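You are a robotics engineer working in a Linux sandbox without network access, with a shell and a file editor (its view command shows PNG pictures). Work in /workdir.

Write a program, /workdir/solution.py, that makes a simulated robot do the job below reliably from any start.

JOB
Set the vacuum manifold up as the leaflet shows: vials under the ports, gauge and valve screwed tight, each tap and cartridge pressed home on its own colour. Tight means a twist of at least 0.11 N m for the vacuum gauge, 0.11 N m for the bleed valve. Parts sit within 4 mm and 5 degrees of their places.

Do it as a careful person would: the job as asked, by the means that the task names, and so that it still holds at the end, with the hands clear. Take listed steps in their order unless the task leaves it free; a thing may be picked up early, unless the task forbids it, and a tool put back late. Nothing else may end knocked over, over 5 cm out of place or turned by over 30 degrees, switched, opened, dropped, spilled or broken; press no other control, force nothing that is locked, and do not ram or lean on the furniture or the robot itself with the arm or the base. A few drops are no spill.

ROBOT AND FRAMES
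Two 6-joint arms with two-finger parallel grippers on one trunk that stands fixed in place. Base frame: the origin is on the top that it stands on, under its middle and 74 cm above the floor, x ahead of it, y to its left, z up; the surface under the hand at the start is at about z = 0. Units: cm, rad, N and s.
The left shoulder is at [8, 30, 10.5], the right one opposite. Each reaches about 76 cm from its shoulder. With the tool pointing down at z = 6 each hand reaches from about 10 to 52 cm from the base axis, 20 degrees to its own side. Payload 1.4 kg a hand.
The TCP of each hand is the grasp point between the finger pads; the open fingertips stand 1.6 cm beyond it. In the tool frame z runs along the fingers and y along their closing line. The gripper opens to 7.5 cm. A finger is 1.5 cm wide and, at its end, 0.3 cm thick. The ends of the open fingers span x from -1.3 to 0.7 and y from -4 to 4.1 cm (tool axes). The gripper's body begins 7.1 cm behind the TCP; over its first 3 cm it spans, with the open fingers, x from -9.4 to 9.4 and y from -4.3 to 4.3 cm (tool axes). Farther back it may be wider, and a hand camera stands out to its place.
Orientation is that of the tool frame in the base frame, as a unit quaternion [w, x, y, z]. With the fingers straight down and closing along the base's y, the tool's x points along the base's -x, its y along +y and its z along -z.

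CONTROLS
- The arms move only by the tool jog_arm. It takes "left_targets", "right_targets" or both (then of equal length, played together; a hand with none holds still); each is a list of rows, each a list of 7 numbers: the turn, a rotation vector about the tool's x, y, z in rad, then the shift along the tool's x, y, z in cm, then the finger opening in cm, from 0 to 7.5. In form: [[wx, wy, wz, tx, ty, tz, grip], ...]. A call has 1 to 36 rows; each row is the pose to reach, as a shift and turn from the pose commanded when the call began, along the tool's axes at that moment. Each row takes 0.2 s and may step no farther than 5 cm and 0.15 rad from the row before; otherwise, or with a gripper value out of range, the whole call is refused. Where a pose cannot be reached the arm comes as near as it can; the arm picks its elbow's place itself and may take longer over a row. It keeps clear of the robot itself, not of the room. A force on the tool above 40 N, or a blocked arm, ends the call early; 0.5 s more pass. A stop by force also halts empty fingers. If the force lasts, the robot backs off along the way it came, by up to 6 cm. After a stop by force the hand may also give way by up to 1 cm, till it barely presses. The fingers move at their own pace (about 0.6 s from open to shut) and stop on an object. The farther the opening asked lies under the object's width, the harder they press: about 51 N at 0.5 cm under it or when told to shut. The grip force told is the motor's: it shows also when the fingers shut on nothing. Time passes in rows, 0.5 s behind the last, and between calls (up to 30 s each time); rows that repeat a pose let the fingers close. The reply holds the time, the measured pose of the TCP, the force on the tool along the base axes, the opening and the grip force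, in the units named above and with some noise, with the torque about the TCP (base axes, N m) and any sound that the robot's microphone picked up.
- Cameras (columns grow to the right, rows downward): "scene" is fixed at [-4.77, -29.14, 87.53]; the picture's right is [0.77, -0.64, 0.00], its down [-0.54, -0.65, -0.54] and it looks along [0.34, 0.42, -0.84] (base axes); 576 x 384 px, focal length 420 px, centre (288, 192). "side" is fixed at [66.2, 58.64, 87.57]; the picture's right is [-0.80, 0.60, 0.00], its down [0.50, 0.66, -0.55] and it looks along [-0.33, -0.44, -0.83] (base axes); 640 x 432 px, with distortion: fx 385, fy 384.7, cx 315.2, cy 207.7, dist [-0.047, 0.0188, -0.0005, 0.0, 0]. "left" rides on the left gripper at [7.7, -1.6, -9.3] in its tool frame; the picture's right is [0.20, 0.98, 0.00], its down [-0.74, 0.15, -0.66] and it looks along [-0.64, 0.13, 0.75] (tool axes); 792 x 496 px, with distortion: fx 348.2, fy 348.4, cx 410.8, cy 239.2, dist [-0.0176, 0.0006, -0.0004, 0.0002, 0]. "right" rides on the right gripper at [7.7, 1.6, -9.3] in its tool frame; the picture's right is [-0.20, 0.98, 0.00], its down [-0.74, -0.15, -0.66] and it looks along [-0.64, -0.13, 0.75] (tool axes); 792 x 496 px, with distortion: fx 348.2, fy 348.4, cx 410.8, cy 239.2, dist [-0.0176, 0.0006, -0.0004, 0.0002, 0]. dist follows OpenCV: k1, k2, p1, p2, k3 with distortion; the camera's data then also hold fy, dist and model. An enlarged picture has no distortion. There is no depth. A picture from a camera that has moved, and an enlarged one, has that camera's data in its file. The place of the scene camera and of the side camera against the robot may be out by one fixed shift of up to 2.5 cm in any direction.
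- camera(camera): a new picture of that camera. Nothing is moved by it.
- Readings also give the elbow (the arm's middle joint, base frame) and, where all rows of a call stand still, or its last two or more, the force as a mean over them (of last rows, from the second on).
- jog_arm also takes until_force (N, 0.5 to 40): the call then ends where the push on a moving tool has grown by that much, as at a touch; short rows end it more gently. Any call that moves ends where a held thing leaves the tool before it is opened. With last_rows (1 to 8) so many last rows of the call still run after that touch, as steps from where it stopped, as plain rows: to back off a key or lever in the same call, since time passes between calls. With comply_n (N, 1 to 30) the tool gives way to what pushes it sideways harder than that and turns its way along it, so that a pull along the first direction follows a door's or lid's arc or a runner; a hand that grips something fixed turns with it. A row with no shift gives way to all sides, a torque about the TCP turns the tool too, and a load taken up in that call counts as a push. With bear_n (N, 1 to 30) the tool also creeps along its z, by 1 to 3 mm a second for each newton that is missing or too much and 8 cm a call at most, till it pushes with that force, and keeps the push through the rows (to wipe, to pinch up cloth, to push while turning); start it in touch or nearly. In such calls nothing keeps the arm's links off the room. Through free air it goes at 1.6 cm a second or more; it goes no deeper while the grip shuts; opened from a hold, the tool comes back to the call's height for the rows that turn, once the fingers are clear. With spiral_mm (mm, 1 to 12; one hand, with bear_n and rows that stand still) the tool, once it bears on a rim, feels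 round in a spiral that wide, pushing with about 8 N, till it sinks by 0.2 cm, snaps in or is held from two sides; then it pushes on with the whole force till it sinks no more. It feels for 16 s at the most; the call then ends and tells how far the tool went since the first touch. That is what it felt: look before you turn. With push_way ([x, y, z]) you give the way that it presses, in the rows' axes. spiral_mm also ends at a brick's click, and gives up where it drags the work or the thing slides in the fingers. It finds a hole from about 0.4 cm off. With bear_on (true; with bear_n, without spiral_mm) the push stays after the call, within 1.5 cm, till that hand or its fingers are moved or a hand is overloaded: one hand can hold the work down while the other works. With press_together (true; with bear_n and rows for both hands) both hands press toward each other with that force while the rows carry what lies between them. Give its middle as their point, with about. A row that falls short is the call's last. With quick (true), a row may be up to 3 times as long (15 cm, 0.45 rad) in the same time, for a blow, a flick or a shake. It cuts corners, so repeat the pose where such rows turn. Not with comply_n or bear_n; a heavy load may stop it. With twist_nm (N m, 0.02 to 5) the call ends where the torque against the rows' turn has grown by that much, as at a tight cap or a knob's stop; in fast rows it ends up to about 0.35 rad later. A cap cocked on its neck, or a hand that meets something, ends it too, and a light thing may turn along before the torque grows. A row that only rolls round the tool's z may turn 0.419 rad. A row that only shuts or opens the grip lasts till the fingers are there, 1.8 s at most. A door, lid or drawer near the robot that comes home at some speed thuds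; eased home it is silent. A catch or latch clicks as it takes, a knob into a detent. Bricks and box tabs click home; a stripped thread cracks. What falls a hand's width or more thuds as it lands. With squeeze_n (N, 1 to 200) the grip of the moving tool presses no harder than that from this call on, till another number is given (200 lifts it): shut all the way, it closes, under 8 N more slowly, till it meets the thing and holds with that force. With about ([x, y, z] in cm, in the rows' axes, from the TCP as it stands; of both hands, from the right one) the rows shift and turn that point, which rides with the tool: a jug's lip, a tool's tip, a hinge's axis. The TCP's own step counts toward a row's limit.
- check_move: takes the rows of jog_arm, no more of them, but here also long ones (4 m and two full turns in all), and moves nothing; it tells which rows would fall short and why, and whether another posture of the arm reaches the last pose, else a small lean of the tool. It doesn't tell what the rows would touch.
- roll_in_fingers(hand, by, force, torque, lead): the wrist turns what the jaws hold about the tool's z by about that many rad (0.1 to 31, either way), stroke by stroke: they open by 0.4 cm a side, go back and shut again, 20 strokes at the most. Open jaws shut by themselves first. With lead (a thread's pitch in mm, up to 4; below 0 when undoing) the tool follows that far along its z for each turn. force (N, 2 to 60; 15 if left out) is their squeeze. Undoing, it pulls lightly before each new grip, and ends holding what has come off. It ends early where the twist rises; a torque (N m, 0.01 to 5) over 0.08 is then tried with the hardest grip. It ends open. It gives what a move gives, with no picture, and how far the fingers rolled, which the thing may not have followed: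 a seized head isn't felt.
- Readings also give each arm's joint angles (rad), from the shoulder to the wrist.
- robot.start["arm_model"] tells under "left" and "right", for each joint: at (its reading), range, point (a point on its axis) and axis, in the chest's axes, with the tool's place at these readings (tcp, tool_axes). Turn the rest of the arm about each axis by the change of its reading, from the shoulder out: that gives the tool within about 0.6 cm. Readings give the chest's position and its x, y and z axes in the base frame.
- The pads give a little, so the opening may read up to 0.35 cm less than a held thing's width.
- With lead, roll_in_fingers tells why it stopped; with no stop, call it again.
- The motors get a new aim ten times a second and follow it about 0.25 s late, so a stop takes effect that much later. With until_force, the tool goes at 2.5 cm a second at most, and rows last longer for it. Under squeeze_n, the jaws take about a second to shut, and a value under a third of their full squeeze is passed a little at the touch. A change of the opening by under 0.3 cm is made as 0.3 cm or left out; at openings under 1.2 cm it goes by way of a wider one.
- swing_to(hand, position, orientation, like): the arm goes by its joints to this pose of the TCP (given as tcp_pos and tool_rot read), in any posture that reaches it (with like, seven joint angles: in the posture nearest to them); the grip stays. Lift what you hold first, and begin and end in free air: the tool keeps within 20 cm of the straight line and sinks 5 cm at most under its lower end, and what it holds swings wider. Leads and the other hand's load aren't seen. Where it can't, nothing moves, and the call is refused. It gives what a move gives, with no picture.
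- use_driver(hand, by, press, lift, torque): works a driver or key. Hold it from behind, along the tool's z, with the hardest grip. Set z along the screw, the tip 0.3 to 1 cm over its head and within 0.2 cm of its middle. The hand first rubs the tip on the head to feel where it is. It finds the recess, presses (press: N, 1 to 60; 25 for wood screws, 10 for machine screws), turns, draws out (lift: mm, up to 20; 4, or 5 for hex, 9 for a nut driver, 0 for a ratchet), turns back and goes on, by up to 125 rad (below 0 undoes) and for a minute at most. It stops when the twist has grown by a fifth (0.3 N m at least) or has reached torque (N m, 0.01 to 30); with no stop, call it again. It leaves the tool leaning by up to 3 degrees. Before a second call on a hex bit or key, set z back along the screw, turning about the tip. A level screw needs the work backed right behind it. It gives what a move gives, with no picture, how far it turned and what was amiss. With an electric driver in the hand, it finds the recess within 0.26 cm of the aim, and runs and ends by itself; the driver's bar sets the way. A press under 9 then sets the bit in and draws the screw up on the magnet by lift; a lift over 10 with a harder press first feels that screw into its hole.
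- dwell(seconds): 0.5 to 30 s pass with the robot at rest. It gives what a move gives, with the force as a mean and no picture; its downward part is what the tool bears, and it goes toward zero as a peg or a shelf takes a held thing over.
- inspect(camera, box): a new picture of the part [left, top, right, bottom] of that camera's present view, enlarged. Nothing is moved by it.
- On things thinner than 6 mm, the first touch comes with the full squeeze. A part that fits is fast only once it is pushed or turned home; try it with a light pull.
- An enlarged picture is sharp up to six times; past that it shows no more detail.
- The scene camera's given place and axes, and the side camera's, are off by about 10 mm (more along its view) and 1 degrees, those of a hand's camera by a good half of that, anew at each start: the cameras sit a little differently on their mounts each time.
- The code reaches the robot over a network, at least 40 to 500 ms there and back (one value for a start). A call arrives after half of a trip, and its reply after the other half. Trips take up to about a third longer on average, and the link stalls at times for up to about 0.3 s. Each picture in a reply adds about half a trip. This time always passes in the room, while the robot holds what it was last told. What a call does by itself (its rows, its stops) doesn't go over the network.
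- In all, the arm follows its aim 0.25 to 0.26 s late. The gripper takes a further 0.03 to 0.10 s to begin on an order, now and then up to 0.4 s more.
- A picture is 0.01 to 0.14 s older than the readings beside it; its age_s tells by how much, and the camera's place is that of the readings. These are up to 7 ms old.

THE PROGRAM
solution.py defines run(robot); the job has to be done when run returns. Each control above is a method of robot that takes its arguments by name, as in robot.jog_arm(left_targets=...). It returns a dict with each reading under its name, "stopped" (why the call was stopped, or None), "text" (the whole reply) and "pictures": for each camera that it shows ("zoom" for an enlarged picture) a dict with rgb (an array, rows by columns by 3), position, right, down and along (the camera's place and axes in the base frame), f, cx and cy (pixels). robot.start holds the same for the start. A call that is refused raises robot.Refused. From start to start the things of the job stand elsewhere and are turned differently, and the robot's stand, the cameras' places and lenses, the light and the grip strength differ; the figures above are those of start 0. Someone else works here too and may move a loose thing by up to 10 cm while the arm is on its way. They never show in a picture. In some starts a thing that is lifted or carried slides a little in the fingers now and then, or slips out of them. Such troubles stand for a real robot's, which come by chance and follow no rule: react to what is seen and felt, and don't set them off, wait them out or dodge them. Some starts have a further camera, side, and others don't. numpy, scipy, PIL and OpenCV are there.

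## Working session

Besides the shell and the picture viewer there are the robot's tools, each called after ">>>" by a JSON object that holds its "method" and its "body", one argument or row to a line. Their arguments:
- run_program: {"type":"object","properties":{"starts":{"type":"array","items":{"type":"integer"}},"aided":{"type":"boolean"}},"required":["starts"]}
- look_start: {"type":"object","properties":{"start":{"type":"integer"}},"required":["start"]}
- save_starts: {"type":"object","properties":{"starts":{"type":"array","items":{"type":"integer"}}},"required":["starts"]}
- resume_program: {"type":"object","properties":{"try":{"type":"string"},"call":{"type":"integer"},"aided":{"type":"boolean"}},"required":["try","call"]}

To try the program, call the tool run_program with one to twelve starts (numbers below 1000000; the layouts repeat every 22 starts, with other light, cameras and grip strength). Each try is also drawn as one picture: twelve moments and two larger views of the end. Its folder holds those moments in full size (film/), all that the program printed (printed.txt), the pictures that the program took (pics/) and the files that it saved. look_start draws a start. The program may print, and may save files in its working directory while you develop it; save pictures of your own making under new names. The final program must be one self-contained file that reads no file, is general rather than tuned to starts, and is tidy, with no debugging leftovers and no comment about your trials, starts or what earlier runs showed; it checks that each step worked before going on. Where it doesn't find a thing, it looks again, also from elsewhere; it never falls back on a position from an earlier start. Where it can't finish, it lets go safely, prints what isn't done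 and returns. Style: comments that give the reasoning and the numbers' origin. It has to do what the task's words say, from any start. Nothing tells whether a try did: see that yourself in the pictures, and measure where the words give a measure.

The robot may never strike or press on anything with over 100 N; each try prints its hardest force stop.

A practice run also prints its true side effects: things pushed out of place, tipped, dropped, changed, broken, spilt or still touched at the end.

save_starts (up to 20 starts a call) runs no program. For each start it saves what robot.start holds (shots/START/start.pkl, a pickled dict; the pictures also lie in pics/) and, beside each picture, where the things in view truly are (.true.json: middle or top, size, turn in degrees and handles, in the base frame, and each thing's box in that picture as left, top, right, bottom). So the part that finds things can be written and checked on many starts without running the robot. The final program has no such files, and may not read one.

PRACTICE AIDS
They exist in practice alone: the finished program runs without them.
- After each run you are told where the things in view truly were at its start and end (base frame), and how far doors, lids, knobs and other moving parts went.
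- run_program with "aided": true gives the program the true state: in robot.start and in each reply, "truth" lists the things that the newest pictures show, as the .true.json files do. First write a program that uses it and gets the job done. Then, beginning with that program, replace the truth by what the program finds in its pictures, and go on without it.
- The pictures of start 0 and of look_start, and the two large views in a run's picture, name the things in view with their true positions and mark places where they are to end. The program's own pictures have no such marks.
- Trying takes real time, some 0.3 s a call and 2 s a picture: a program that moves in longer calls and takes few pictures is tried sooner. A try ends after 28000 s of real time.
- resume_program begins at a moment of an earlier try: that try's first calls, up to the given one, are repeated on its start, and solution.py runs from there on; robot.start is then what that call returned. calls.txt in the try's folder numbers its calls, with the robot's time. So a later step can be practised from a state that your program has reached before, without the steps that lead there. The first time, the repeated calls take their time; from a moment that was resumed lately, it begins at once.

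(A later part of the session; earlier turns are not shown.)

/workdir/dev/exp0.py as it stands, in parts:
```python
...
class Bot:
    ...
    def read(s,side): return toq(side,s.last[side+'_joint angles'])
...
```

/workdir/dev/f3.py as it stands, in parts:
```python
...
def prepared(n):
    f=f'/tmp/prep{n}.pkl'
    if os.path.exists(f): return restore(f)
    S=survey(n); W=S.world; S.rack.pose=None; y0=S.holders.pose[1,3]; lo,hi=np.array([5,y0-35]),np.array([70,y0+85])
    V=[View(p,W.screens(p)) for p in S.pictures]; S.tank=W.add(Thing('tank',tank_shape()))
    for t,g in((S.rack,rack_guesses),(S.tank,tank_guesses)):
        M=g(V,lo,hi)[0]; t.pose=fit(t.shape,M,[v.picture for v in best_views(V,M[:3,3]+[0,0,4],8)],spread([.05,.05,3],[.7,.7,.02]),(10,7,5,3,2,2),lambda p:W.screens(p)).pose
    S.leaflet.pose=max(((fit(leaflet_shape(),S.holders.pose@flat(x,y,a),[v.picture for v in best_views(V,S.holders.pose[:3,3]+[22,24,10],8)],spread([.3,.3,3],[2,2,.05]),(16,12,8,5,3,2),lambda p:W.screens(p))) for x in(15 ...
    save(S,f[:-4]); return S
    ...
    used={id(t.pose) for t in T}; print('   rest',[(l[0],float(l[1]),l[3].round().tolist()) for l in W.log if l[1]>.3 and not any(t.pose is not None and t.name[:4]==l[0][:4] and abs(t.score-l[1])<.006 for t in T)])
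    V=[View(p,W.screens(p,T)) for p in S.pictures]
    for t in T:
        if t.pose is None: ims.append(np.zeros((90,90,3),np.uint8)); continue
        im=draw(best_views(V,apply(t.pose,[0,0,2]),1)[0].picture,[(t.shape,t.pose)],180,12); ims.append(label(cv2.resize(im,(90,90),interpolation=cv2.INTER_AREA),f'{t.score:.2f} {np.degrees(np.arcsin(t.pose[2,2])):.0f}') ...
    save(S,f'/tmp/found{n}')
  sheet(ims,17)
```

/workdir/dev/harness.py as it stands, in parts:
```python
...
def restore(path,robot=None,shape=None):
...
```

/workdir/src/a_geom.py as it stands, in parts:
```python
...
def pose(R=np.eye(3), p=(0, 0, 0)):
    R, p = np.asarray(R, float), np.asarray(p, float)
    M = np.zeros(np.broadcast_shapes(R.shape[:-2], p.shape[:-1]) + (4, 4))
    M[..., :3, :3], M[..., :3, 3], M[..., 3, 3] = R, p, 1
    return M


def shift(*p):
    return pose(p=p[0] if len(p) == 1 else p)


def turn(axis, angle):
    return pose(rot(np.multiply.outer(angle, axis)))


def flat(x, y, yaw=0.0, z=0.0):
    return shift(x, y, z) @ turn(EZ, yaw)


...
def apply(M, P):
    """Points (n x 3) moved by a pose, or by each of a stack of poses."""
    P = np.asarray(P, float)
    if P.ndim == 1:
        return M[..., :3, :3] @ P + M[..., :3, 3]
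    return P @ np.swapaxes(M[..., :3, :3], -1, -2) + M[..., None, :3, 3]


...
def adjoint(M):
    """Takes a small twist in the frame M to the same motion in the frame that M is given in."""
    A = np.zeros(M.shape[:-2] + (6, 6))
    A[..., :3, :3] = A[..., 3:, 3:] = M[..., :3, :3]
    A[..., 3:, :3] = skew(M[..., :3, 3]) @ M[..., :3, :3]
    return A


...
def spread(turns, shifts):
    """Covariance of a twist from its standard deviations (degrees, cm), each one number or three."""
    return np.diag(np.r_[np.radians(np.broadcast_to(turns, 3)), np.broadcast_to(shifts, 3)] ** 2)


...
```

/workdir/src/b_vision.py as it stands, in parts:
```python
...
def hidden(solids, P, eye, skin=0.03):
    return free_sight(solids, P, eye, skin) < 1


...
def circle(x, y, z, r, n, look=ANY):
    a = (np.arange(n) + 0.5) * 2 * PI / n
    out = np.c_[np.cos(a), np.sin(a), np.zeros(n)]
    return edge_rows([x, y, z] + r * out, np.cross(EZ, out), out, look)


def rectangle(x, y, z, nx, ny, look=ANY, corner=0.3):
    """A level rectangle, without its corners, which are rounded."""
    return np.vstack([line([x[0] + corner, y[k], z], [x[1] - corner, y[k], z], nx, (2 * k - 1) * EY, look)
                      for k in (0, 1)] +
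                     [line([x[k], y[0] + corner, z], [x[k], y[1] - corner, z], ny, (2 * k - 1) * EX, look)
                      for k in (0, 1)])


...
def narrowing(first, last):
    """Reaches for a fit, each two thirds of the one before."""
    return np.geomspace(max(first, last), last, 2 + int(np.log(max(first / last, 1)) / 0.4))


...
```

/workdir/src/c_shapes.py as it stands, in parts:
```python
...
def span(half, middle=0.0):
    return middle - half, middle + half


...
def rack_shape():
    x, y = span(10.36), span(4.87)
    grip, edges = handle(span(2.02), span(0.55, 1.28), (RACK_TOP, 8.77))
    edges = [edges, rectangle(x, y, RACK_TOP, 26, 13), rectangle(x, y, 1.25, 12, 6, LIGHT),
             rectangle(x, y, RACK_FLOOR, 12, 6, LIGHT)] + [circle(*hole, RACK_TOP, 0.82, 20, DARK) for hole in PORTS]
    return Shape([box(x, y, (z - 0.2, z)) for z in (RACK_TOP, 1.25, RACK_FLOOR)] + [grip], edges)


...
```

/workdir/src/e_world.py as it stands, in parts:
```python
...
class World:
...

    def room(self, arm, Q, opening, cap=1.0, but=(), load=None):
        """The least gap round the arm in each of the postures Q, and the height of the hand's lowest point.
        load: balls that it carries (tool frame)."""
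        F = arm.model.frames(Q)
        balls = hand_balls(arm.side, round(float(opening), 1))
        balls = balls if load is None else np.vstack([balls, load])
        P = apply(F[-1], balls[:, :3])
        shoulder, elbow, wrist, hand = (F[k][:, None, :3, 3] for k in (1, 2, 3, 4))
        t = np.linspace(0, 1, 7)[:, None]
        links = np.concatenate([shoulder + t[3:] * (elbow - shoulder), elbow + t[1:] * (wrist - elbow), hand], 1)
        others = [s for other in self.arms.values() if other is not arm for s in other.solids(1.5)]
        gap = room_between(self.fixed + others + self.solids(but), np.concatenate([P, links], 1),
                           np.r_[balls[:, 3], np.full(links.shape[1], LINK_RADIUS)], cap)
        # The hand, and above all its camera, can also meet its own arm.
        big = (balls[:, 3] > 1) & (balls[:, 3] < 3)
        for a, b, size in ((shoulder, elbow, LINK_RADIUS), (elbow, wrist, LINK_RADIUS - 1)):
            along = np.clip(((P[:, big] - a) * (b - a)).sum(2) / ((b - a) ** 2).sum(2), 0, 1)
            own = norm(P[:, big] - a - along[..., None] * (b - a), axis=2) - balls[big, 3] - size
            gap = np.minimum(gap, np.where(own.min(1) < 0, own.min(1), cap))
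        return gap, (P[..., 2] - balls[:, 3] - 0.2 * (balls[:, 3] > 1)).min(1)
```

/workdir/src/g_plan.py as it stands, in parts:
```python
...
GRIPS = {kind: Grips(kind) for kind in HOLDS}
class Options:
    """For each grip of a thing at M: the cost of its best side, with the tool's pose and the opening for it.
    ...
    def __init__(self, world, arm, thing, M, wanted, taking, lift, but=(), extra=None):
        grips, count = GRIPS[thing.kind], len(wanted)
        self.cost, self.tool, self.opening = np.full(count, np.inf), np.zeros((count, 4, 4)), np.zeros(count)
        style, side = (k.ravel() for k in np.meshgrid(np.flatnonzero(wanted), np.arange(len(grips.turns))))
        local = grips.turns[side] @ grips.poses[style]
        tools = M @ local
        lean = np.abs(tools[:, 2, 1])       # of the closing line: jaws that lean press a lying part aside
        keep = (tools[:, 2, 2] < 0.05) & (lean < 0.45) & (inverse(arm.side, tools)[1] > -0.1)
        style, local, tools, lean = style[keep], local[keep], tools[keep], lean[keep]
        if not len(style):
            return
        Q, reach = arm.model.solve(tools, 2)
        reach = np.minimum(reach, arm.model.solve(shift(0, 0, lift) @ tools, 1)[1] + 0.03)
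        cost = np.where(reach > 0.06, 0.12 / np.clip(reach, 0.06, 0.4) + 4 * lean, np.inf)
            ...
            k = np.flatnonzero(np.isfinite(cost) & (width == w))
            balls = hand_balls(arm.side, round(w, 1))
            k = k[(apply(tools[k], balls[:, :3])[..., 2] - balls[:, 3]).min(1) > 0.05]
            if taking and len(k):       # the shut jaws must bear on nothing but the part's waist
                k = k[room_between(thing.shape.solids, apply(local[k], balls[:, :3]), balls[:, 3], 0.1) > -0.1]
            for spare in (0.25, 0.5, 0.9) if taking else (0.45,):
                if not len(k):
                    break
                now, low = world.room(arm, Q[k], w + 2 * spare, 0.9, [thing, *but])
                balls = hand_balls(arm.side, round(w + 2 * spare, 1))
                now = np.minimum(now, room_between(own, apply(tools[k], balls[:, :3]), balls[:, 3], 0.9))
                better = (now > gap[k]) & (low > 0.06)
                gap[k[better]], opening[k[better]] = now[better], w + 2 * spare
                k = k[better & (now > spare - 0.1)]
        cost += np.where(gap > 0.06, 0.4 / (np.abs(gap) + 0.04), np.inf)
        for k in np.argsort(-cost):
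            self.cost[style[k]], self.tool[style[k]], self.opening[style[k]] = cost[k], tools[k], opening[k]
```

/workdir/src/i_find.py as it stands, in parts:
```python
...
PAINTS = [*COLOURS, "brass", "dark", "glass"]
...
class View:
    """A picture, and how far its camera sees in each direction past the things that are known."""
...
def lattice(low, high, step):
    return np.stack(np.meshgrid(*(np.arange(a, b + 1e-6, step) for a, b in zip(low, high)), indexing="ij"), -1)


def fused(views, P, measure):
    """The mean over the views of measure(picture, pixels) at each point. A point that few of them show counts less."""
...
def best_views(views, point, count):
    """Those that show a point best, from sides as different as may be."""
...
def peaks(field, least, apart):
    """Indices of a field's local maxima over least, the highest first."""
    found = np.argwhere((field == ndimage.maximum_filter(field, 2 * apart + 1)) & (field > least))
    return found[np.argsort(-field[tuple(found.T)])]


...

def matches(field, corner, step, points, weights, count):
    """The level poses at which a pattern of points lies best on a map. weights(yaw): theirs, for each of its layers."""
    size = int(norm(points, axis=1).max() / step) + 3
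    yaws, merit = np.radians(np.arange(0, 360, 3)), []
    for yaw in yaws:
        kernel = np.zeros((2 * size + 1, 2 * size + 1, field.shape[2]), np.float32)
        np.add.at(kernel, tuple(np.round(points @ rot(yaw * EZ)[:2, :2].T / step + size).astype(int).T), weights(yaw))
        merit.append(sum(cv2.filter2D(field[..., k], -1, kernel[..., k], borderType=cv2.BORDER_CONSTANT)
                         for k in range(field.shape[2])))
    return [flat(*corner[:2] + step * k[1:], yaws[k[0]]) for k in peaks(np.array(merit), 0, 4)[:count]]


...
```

View /workdir/v/a.png

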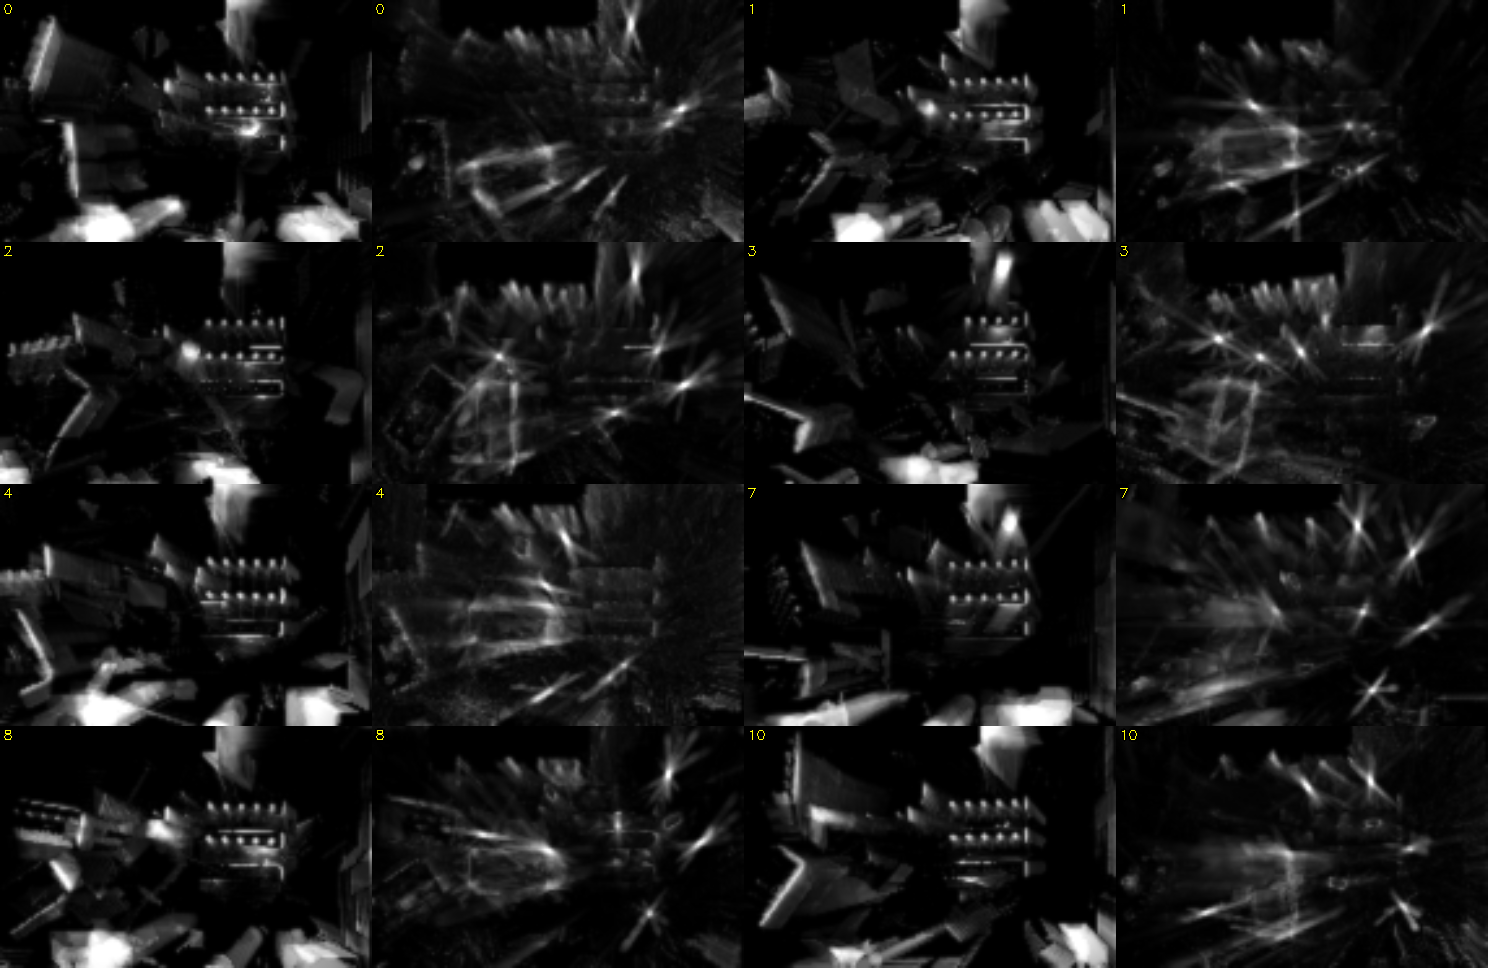

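```bash
cd /workdir; python - <<'E'
s=open('src/i_find.py').read()
a=s.index("def matches(")
s=s[:a]+'''def matches(field, corner, step, points, weights, count, yaws=np.radians(np.arange(0, 360, 3))):
    """The level poses at which a pattern of points lies best on a map. weights(yaw): theirs, for each of its layers."""
    size, merit = int(norm(points, axis=1).max() / step) + 3, []
    for yaw in yaws:
        kernel = np.zeros((2 * size + 1, 2 * size + 1, field.shape[2]), np.float32)
        np.add.at(kernel, tuple(np.round(points @ rot(yaw * EZ)[:2, :2].T / step + size).astype(int).T), weights(yaw))
        merit.append(sum(cv2.filter2D(field[..., k], -1, kernel[..., k], borderType=cv2.BORDER_CONSTANT)
                         for k in range(field.shape[2])))
    return [flat(*corner[:2] + step * k[1:], yaws[k[0]]) for k in peaks(np.array(merit), 0, 4)[:count]]


def level_guesses(views, low, high, edges, step, **options):
    """Where a thing may stand that has these edges, which all lie at one height."""
    P = lattice([*low[:2], edges[0, 2]], [*high[:2], edges[0, 2]], step)[:, :, 0]
    angles = np.arctan2(edges[:, 7], edges[:, 6])
    field = cv2.GaussianBlur(fused(views, P, edge_directions).astype(np.float32), (0, 0), 0.6)
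    return matches(field, P[0, 0], step, edges[:, :2],
                   lambda yaw: np.c_[np.cos(2 * (angles + yaw)), np.sin(2 * (angles + yaw))], 3, **options)


def rack_guesses(views, low, high):
    edges = rack_shape().edges
    return level_guesses(views, low, high, edges[edges[:, 2] == RACK_TOP], 0.35)


def tank_guesses(views, low, high):
    """Its walls are greener than the air round them."""
    P = lattice([*low[:2], 2.5], [*high[:2], 8], 0.5)[:, :, ::3]
    field = fused(views, P, lambda picture, uv: np.clip(picture.at(uv)[..., 3:], -10, 25)).mean(2).astype(np.float32)
    rings = [rectangle(*(span(half + out) for half in TANK_HALF), 0, 44, 22)[:, :2] for out in (-0.4, 1.2)]
    signs = np.repeat([[1], [-1]], len(rings[0]), 0)
    return matches(field, P[0, 0, 0], 0.5, np.vstack(rings), lambda yaw: signs, 3, np.radians(np.arange(0, 180, 3)))


# ------------------------------------------------------------------------------- parts

class Kind:
    """paint: what gives it away (None: its colour), from low to high along its axis.
    rests: for each way to rest on the bench, the slope of its axis and the height of the paint's middle."""

    def __init__(self, paint, low, high, *rests):
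        self.paint, self.low, self.high, self.rests = paint, low, high, np.array(rests)
        self.middle = (low + high) / 2


KINDS = {"tap": Kind(None, 0.78, 3.58, (0, 0.59)), "cartridge": Kind(None, 3.79, 7.4, (0.04, 0.98)),
         "valve": Kind("brass", 0.6, 3.17, (0, 1.3), (-PI / 2, 1.285), (PI / 2, 1.885)),
         "gauge": Kind("dark", 1.5, 3.3, (0, 2.085), (PI / 2, 2.4), (-PI / 2, 0.9)),
         "vial": Kind("glass", 0, 7.5, (PI / 2, 3.75), (0, 0.8))}


def middle_of(thing, M=None):
    return apply(thing.pose if M is None else M, EZ * (KINDS[thing.kind].middle if thing.kind in KINDS else 4))


def probes(thing):
    """Points in a part's paint and points just outside, round the paint's middle, with their weights."""
    kind = KINDS[thing.kind]
    solids = [s for s in thing.shape.solids if s.is_round and kind.low < s.centre[2] < kind.high]
    P = lattice([-3, -3, kind.low - 1], [3, 3, kind.high + 1], 0.25).reshape(-1, 3)
    gap = np.min([s.gap(P) for s in solids], 0)
    P = [RANDOM.choice(P[keep], n) for keep, n in ((gap < -0.15, 30), ((gap > 0.4) & (gap < 0.7), 60))]
    return np.vstack(P) - EZ * kind.middle, np.r_[np.full(30, 1 / 30), np.full(60, -1 / 60)]


def best_lay(thing, cloud, corner, seed, rest=None):
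    """The pose of a part's middle that lays its paint best over a cloud of that paint (cells of 0.3 cm), and how well.
    Random tries are drawn ever closer round the best ones."""
    points, weights = probes(thing)
    kind, n = KINDS[thing.kind], 900 if rest is None else 300
    free = np.array([1, 1, rest is None, 1, rest is None])       # x, y, z, heading, slope
    tries = np.c_[seed + RANDOM.normal(0, 0.2 * (kind.high - kind.low), (n, 3)), RANDOM.uniform(-PI, PI, (n, 2)) * [1, 0.5]]
    if rest is not None:
        tries[:, [4, 2]] = rest
    for size in (0.3, 0.15, 0.08, 0):
        M = shift(tries[:, :3]) @ turn(EZ, tries[:, 3]) @ turn(EY, PI / 2 - tries[:, 4])
        merit = ndimage.map_coordinates(cloud, ((apply(M, points) - corner) / 0.3).T, order=1).T @ weights
        best = tries[np.argsort(-merit)[:15]]
        tries = np.r_[best, RANDOM.choice(best, n // 2) + size * free * RANDOM.normal(size=(n // 2, 5))]
    return M[merit.argmax()], merit.max()


def fit_part(thing, M, pictures, screens, prior, reaches):
    """As fit, but the prior is on the part's middle, along the base axes."""
    A = adjoint(inv(M) @ shift(middle_of(thing, M)))
    return fit(thing.shape, M, pictures, A @ prior @ A.T, reaches, screens)


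def fit_lever(thing, M, pictures, screens, reach):
    """Seek a tap's lever all round."""
    return max((fit(thing.shape, M @ turn(EZ, k * PI / 4), pictures, spread([1, 1, 20], 0.03), (2 * reach, reach), screens)
                for k in range(8)), key=lambda r: r.score)


def fit_seed(thing, views, seed, world):
    """The best fit of a part near a point, or None. It most likely rests on the bench, but it may lean on something."""
    kind, near = KINDS[thing.kind], best_views(views, seed, 10)
    if len(near) < 2:
        return None
    reach = min(kind.high - kind.low + 1.5, 6)
    cells = lattice(np.maximum(seed - reach, [-99, -99, 0.1]), seed + reach, 0.3)
    cloud = fused(near, cells, paint_at)[..., PAINTS.index(thing.colour or kind.paint)]
    pictures, few = [v.picture for v in near[:6]], cells[::3, ::3, ::3].reshape(-1, 3)
    screens = {p: [s for s in world.screens(p) if hidden([s], few, p.pose[:3, 3], -0.5).any()] for p in pictures}.get
    best = None
    for rest in [*kind.rests, None]:
        if best is not None and best.score > 0.75:
            break
        M, merit = best_lay(thing, cloud, cells[0, 0, 0], seed, rest)
        if merit < 0.12 and thing.kind != "gauge":
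            continue
        guesses = [M, M @ turn(EX, PI)]
        if rest is not None:
            # The knob and the dial are about as high as wide, so their clouds tell little about their axes.
            ways = 1 if abs(rest[0]) > 1 else 8 if thing.kind in BOSSES else 2
            if thing.kind == "gauge" and ways == 1:
                M[:2, 3] = seed[:2]
            guesses = shift(M[:3, 3]) @ turn(EZ, np.arange(ways) * 2 * PI / ways) @ pose(M[:3, :3])
        prior = spread(12, 0.4) if rest is None else spread([2, 2, 15], [0.4, 0.4, 0.15])
        result = max((fit_part(thing, G @ shift(0, 0, -kind.middle), pictures, screens, prior, narrowing(0.6, 0.14))
                      for G in guesses), key=lambda r: r.score)
        if thing.kind == "tap" and result.score > 0.3:
            result = fit_lever(thing, result.pose, pictures, screens, 0.14)
        result.score -= 0.08 * (rest is None) + 10 / max(result.seen, 10)
        result.merit = merit  #dev
        if best is None or result.score > best.score:
            best = result
    return best


def find_parts(world, pictures, parts, low, high):
    """Give a pose to each of these parts that the pictures show within a box."""
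    views = [View(p, world.screens(p)) for p in pictures]
    P = lattice(low, high, 0.7)
    clouds = fused(views, P, paint_at)
    known = [s for t in world.things.values() if t.holder is None and t.kind != "unseen" for s in t.solids] + world.fixed

    def is_free(point, room):
        return min(s.gap(point) for s in known) > room

    candidates = []
    for kind, paint in sorted({(t.kind, t.colour or KINDS[t.kind].paint) for t in parts}):
        alike = [t for t in parts if t.kind == kind and t.colour in (None, paint)]
        blur = {"vial": [0.6, 0.6, 2], "gauge": 1.5}.get(kind, 0.6)
        field = ndimage.gaussian_filter(clouds[..., PAINTS.index(paint)], blur)
        seeds = [P[tuple(k)] for k in peaks(field, 0.14, 2 + (kind == "vial"))]
        seeds = [seed for seed in seeds if is_free(seed, 1.0 if kind == "gauge" or seed[2] > 2.5 else 0)
                 or kind == "vial" and is_free(seed * [1, 1, 0] + 5 * EZ, 0.5)]
        if kind == "gauge":     # from above, little of it is dark: its dial's rim shows it better
            seeds = [M[:3, 3] + 2.4 * EZ for M in level_guesses(views, low, high, circle(0, 0, 3.3, 1.87, 40), 0.25, yaws=[0])] + seeds
        good = 0
        for seed in seeds[:(6 if kind == "gauge" else 3) + 2 * len(alike)]:
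            if good < len(alike) and not any(r.score > 0.7 and norm(middle_of(ts[0], r.pose) - seed) < 1.5 for r, ts in candidates):
                result = fit_seed(alike[0], views, seed, world)
                if result is not None:
                    good += result.score > 0.7 and not any(ts is alike and norm(r.pose[:3, 3] - result.pose[:3, 3]) < 1.5 for r, ts in candidates)
                    candidates.append((result, alike))
    for result, alike in sorted(candidates, key=lambda c: -c[0].score):
        free, middle = [t for t in alike if t.pose is None], middle_of(alike[0], result.pose)
        ok = free and result.score > 0.4 and is_free(middle, 0.3)
        world.log.append((alike[0].name, round(result.score, 2), round(result.merit, 2), middle, bool(ok)))  #dev
        if ok:
            free[0].pose, free[0].score = result.pose, result.score
            free[0].merit = result.merit  #dev
            known += free[0].solids
'''
open('src/i_find.py','w').write(s)
s=open('dev/f3.py').read()
s=s.replace("(10,7,5,3,2,2)","narrowing(1,.12)").replace("(16,12,8,5,3,2)","narrowing(2,.2)")
a=s.index("    used="); b=s.index("    V=[View(p,W.screens(p,T))")
s=s[:a]+"    print('   rest',[(l[0],float(l[1]),float(l[2]),l[3].round().tolist()) for l in W.log if l[1]>.35 and not l[4]])\n"+s[b:]
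s=s.replace("f'{t.score:.2f} {np.degrees(np.arcsin(t.pose[2,2])):.0f}'","f'{t.score*100:.0f} {t.merit*100:.0f} {np.degrees(np.arcsin(t.pose[2,2])):.0f}'")
open('dev/f3.py','w').write(s)
E
cd dev; rm -f ../v/*.png; python f3.py 0 1 2 3 4 5 6 7 8 9 10
```

```text
0 21.1 missing ['gauge'] min 0.48
   rest [('vial 1', 0.68, 0.42, [18.0, -8.0, 4.0]), ('vial 1', 0.63, 0.45, [36.0, -22.0, 4.0]), ('green tap', 0.39, 0.6, [56.0, -9.0, 1.0])]
1 18.8 missing [] min 0.42
   rest [('gauge', 0.69, 0.25, [41.0, 10.0, 2.0]), ('vial 1', 0.57, 0.46, [20.0, 28.0, 4.0]), ('vial 1', 0.56, 0.49, [41.0, 21.0, 4.0]), ('blue tap', 0.47, 0.7, [54.0, 7.0, 1.0]), ('vial 1', 0.39, 0.46, [36.0, -4.0, 4.0]), ('green tap', 0.38, 0.65, [23.0, -1.0, 1.0])]
2 17.6 missing [] min 0.48
   rest [('red tap', 0.78, 0.4, [57.0, -20.0, 3.0]), ('vial 1', 0.63, 0.42, [24.0, -38.0, 4.0]), ('vial 1', 0.6, 0.39, [39.0, -6.0, 4.0]), ('purple cartridge', 0.55, 0.57, [22.0, -19.0, 1.0]), ('vial 1', 0.45, 0.45, [39.0, -6.0, 4.0]), ('vial 1', 0.42, 0.2, [41.0, -43.0, 1.0]), ('vial 1', 0.37, 0.22, [48.0, 7.0, 1.0])]
3 21.3 missing [] min 0.45
   rest [('gauge', 0.55, 0.39, [64.0, -52.0, 2.0]), ('red tap', 0.4, 0.7, [54.0, -55.0, 1.0])]Traceback (most recent call last):
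  File "/workdir/dev/f3.py", line 25, in <module>
    im=draw(best_views(V,apply(t.pose,[0,0,2]),1)[0].picture,[(t.shape,t.pose)],180,12); ims.append(label(cv2.resize(im,(90,90),interpolation=cv2.INTER_AREA),f'{t.score*100:.0f} {t.merit*100:.0f} {np.degrees(np.arcsin(t.pose[2,2])):.0f}'))
            ~~~~~~~~~~~~~~~~~~~~~~~~~~~~~~~~~~~~~^^^
IndexError: list index out of range
```

View /workdir/v/a.png

```text
The path /workdir/v/a.png does not exist. Please provide a valid path.
```

```bash
cd /workdir/dev; sed -i 's/im=draw(best_views(V,apply(t.pose,\[0,0,2\]),1)\[0\]/im=draw((best_views(V,apply(t.pose,[0,0,2]),1) or V)[0]/' f3.py; rm -f ../v/*.png; (sed 's/sheet(ims,17)/sheet(ims,17,"b")/' f3.py > f3b.py; python f3b.py 6 7 8 9 10 > /tmp/b.txt) & python f3.py 0 1 2 3 4 5 | tail -4; wait; cat /tmp/b.txt; python -c "
import cv2,numpy as np; cv2.imwrite('/workdir/v/a.png',np.vstack([cv2.imread('/workdir/v/a.png'),cv2.imread('/workdir/v/b.png')]))"
```

```text
4 20.0 missing [] min 0.45
   rest [('yellow tap', 0.55, 0.42, [63.0, 5.0, 6.0]), ('yellow tap', 0.52, 0.32, [61.0, 10.0, 3.0]), ('gauge', 0.48, 0.17, [20.0, 28.0, 2.0]), ('blue tap', 0.45, 0.21, [62.0, 6.0, 3.0]), ('vial 1', 0.44, 0.25, [34.0, 51.0, 1.0]), ('red tap', 0.43, 0.27, [62.0, 12.0, 3.0]), ('green tap', 0.41, 0.44, [53.0, 17.0, 1.0]), ('purple tap', 0.37, 0.61, [44.0, 5.0, 1.0])]
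5 15.0 missing [] min 0.42
   rest [('vial 1', 0.81, 0.4, [15.0, -12.0, 4.0]), ('vial 1', 0.75, 0.5, [32.0, -33.0, 4.0]), ('vial 1', 0.73, 0.46, [25.0, -18.0, 4.0]), ('blue tap', 0.67, 0.74, [20.0, -15.0, 1.0]), ('green tap', 0.44, 0.63, [53.0, -26.0, 1.0]), ('red tap', 0.43, 0.61, [50.0, 9.0, 1.0]), ('blue tap', 0.37, 0.62, [49.0, -35.0, 1.0]), ('vial 1', 0.36, 0.25, [60.0, 10.0, 4.0])]
6 21.1 missing ['valve', 'yellow tap', 'purple tap'] min 0.51
   rest [('vial 1', 0.59, 0.44, [32.0, -7.0, 4.0]), ('gauge', 0.51, 0.33, [44.0, 3.0, 2.0]), ('vial 1', 0.47, 0.26, [21.0, 13.0, 1.0]), ('vial 1', 0.4, 0.46, [34.0, -33.0, 4.0]), ('purple tap', 0.36, 0.44, [56.0, -41.0, 1.0])]
7 20.5 missing [] min 0.44
   rest [('vial 1', 0.69, 0.5, [14.0, -21.0, 4.0]), ('vial 1', 0.61, 0.52, [31.0, -34.0, 4.0]), ('gauge', 0.59, 0.42, [60.0, -23.0, 2.0]), ('purple tap', 0.44, 0.69, [54.0, -2.0, 1.0]), ('vial 1', 0.43, 0.56, [35.0, -18.0, 4.0]), ('red tap', 0.4, 0.51, [50.0, 17.0, 1.0]), ('vial 1', 0.4, 0.23, [61.0, 10.0, 4.0])]
8 21.5 missing ['yellow cartridge'] min 0.45
   rest [('vial 1', 0.64, 0.46, [19.0, -18.0, 4.0]), ('vial 1', 0.63, 0.49, [40.0, 27.0, 4.0])]
9 19.5 missing [] min 0.48
   rest [('vial 1', 0.71, 0.54, [14.0, -10.0, 4.0]), ('vial 1', 0.67, 0.52, [14.0, -10.0, 4.0]), ('vial 1', 0.67, 0.41, [58.0, -20.0, 4.0]), ('gauge', 0.66, 0.24, [49.0, 25.0, 2.0]), ('vial 1', 0.55, 0.4, [34.0, -33.0, 4.0]), ('vial 1', 0.47, 0.34, [34.0, -9.0, 4.0]), ('purple tap', 0.4, 0.39, [51.0, 10.0, 1.0])]
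10 19.8 missing [] min 0.49
   rest [('vial 1', 0.69, 0.53, [20.0, 34.0, 4.0]), ('vial 1', 0.67, 0.42, [37.0, -21.0, 4.0]), ('gauge', 0.54, 0.33, [46.0, 38.0, 2.0]), ('vial 1', 0.53, 0.4, [21.0, -19.0, 4.0]), ('vial 1', 0.51, 0.49, [53.0, 7.0, 4.0]), ('green tap', 0.42, 0.68, [27.0, -1.0, 1.0]), ('purple tap', 0.41, 0.61, [53.0, 11.0, 1.0]), ('red tap', 0.39, 0.55, [35.0, 26.0, 1.0]), ('vial 1', 0.38, 0.49, [17.0, -21.0, 2.0]), ('vial 1', 0.38, 0.22, [61.0, 16.0, 4.0])]
```

View /workdir/v/a.png

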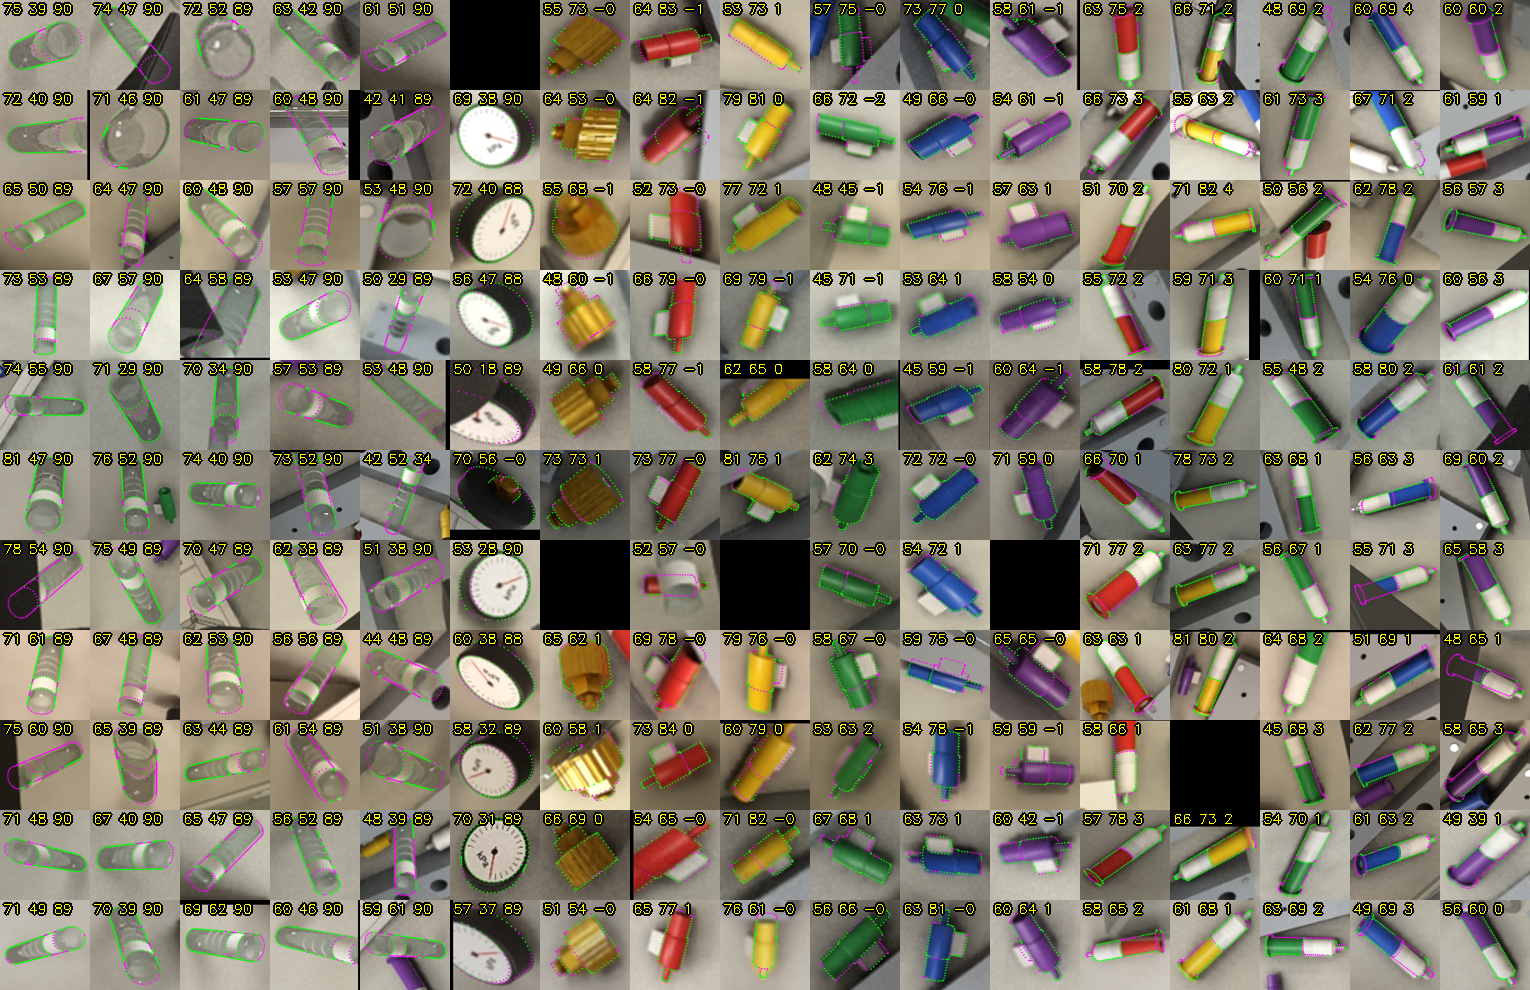

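```bash
cd /workdir
python - <<'E'
s=open('src/e_world.py').read()
s=s.replace("def room(self, arm, Q, opening, cap=1.0, but=(), load=None):","def room(self, arm, Q, opening, cap=1.0, but=(), load=None):")
s=s.replace("if other is not arm for s in other.solids(1.5)]","if other is not arm and other not in but for s in other.solids(1.5)]")
open('src/e_world.py','w').write(s)
s=open('src/g_plan.py').read()
s=s.replace("""        local = grips.turns[side] @ grips.poses[style]
""","""        level = np.arctan2(M[2, 1], M[2, 0]) if len(grips.turns) > 1 else 0     # a lying part's side that is up
        local = turn(EZ, level) @ grips.turns[side] @ grips.poses[style]
""")
s=s.replace("world.room(arm, Q[k], w + 2 * spare, 0.9, [thing, *but])","world.room(arm, Q[k], w + 2 * spare, 0.9, [thing, *but, *world.arms.values()])")
open('src/g_plan.py','w').write(s)
E
cd dev; cat > q1.py <<'E'
from sv import *
from i_find import *
def goals(T):
    R=T@shift(0,0,.7); C=T@shift(0,0,8); G={'rack':(R,10.3)}
    for k in range(5): G[f'vial {k+1}']=(R@shift(*PORTS[k],.25),9.5)
    G['cover']=(C,3.5)
    for n in BOSSES: G[n]=(C@shift(*BOSSES[n],BOSS_TOP-.3),2)
    for kind,z in(('tap',PORT_TOP-.78),('cartridge',PORT_TOP+2.05)):
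        for k,c in enumerate(COLOURS): G[f'{c} {kind}']=(C@flat(*PORTS[k],-PI/2,z),2.5)
    return G
for n in map(int,sys.argv[1:]):
    S=restore(f'/tmp/found{n}.pkl'); W=S.world; S.unseen.pose=None; out=[]; t0=time.time()
    for name,(G,lift) in goals(S.tank.pose).items():
        t=W.things[name]
        if t.pose is not None:
            g=GRIPS[t.kind]; best=(np.inf,); ta=pu=''
            for arm in W.arms.values():
                a=Options(W,arm,t,t.pose,np.ones(len(g.poses),bool),True,4); b=Options(W,arm,t,G,np.ones(len(g.poses),bool),False,lift); c=a.cost+b.cost+g.costs; k=c.argmin()
                ta+=arm.side[0]*int(np.isfinite(a.cost).any()); pu+=arm.side[0]*int(np.isfinite(b.cost).any())
                if c[k]<best[0]: best=(c[k],arm.side[0],round(np.degrees(g.slants[k])))
                if t.kind in BOSSES: pu+='!'*int(np.isfinite(b.cost[g.slants==0]).any())
            nm=name[0]+name.split()[-1][0] if ' ' in name else name[:3]
            out.append(f'{nm}:'+(f'{best[1]}{best[2]}/{best[0]:.1f}' if len(best)>1 else f'**({ta},{pu})')+('(noscrew)' if t.kind in BOSSES and '!' not in pu else ''))
        t.pose=G
    print(n,' '.join(out),round(time.time()-t0))
E
python q1.py 0 1 2 3 4 5 7 8 9 10
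```

```text
0 rac:l40/2.6 v1:l30/1.5 v2:r42/2.0 v3:l30/1.6 v4:l48/2.1 v5:r56/2.4 cov:l20/2.7 val:**(l,lr)(noscrew) rt:r65/2.5 yt:l42/6.0 gt:**(,lr) bt:**(,lr) pt:**(r,lr) rc:**(l,lr) yc:l65/2.8 gc:**(r,lr) bc:**(r,lr) pc:**(lr,lr) 2
1 rac:l40/2.9 v1:l20/1.6 v2:l20/1.6 v3:l20/2.0 v4:l20/1.6 v5:l20/1.6 cov:l10/2.4 gau:l30/1.6 val:**(,l!r) rt:r90/6.1 yt:r90/6.0 gt:**(lr,lr) bt:**(lr,lr) pt:l77/4.3 rc:l56/4.4 yc:l77/4.4 gc:l77/2.3 bc:**(lr,lr) pc:l56/2.4 2
2 rac:l30/3.5 v1:r42/1.9 v2:r30/1.5 v3:r30/1.5 v4:r30/1.5 v5:r30/1.5 cov:l40/3.0 gau:r30/1.5(noscrew) val:**(lr,lr!) rt:**(r,lr) yt:**(r,lr) gt:**(,lr) bt:r65/3.2 pt:**(,lr) rc:r77/2.0 yc:r90/3.2 gc:r65/2.9 bc:r90/2.4 pc:r90/3.0 2
3 rac:**(l,lr) v1:**(r,lr) v2:r20/2.1 v3:r20/1.8 v4:r20/1.7 v5:r20/1.7 cov:l40/2.8 gau:r42/2.2(noscrew) val:r77/2.3(noscrew) rt:r65/4.4 yt:r65/7.1 gt:**(r,lr) bt:r56/2.8 pt:r77/3.2 rc:**(r,lr) yc:**(r,lr) gc:r90/4.5 bc:**(r,lr) pc:r77/2.0 2
4 rac:l30/3.5 v1:l30/4.2 v2:l20/1.7 v3:l20/1.7 v4:l20/1.7 v5:l20/1.7 cov:l20/3.2 gau:l20/1.7(noscrew) val:l77/1.7(noscrew) rt:r65/2.7 yt:l77/3.6 gt:l56/2.6 bt:**(lr,lr) pt:**(lr,lr) rc:**(,lr) yc:r77/1.9 gc:l65/2.0 bc:r90/2.4 pc:l65/4.4 2
5 rac:l30/3.5 v1:l30/1.5 v2:r30/1.7 v3:r42/4.0 v4:l30/1.5 v5:**(lr,lr) cov:l0/3.0 gau:**(l,l!r) val:**(r,l!r) rt:r65/3.4 yt:r77/4.3 gt:r56/2.4 bt:r90/2.8 pt:**(lr,lr) rc:r48/3.1 yc:r65/2.2 gc:r65/2.2 bc:r90/2.1 pc:r90/5.4 2
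7 rac:l20/1.8 v1:l30/1.7 v2:r48/1.9 v3:r42/2.2 v4:r56/2.0 v5:r42/1.9 cov:l10/2.2 gau:r30/1.5 val:**(l,l!r) rt:**(r,lr) yt:r65/2.4 gt:l77/6.2 bt:**(,lr) pt:**(,lr) rc:**(l,lr) yc:**(,lr) gc:r90/1.9 bc:r90/2.9 pc:**(lr,lr) 2
8 rac:l20/3.5 v1:r30/2.5 v2:l30/1.5 v3:l20/1.7 v4:r56/2.4 v5:l30/1.6 cov:l20/2.8 gau:l30/2.5(noscrew) val:**(,lr)(noscrew) rt:r48/3.5 yt:**(lr,lr) gt:**(lr,lr) bt:**(r,lr) pt:**(r,lr) rc:l90/3.3 gc:r90/2.1 bc:**(lr,lr) pc:r90/2.9 2
9 rac:l30/3.6 v1:l20/1.7 v2:**(r,l) v3:r42/2.5 v4:r48/2.0 v5:l30/2.0 cov:l30/2.5 gau:l30/1.5(noscrew) val:l42/2.1(noscrew) rt:l77/3.1 yt:r90/4.8 gt:r77/4.2 bt:r65/2.9 pt:l77/5.2 rc:r77/1.9 yc:**(r,lr) gc:r77/1.9 bc:l77/2.4 pc:l56/2.1 2
10 rac:**(l,lr) v1:l30/2.0 v2:r42/1.9 v3:r42/2.3 v4:r30/1.9 v5:r56/2.0 cov:l10/2.4 gau:l30/1.5 val:l77/2.1 rt:l90/3.5 yt:l77/7.0 gt:**(r,lr) bt:**(,lr) pt:**(lr,lr) rc:**(l,lr) yc:r90/4.2 gc:r90/2.9 bc:**(,lr) pc:**(l,lr) 2
```

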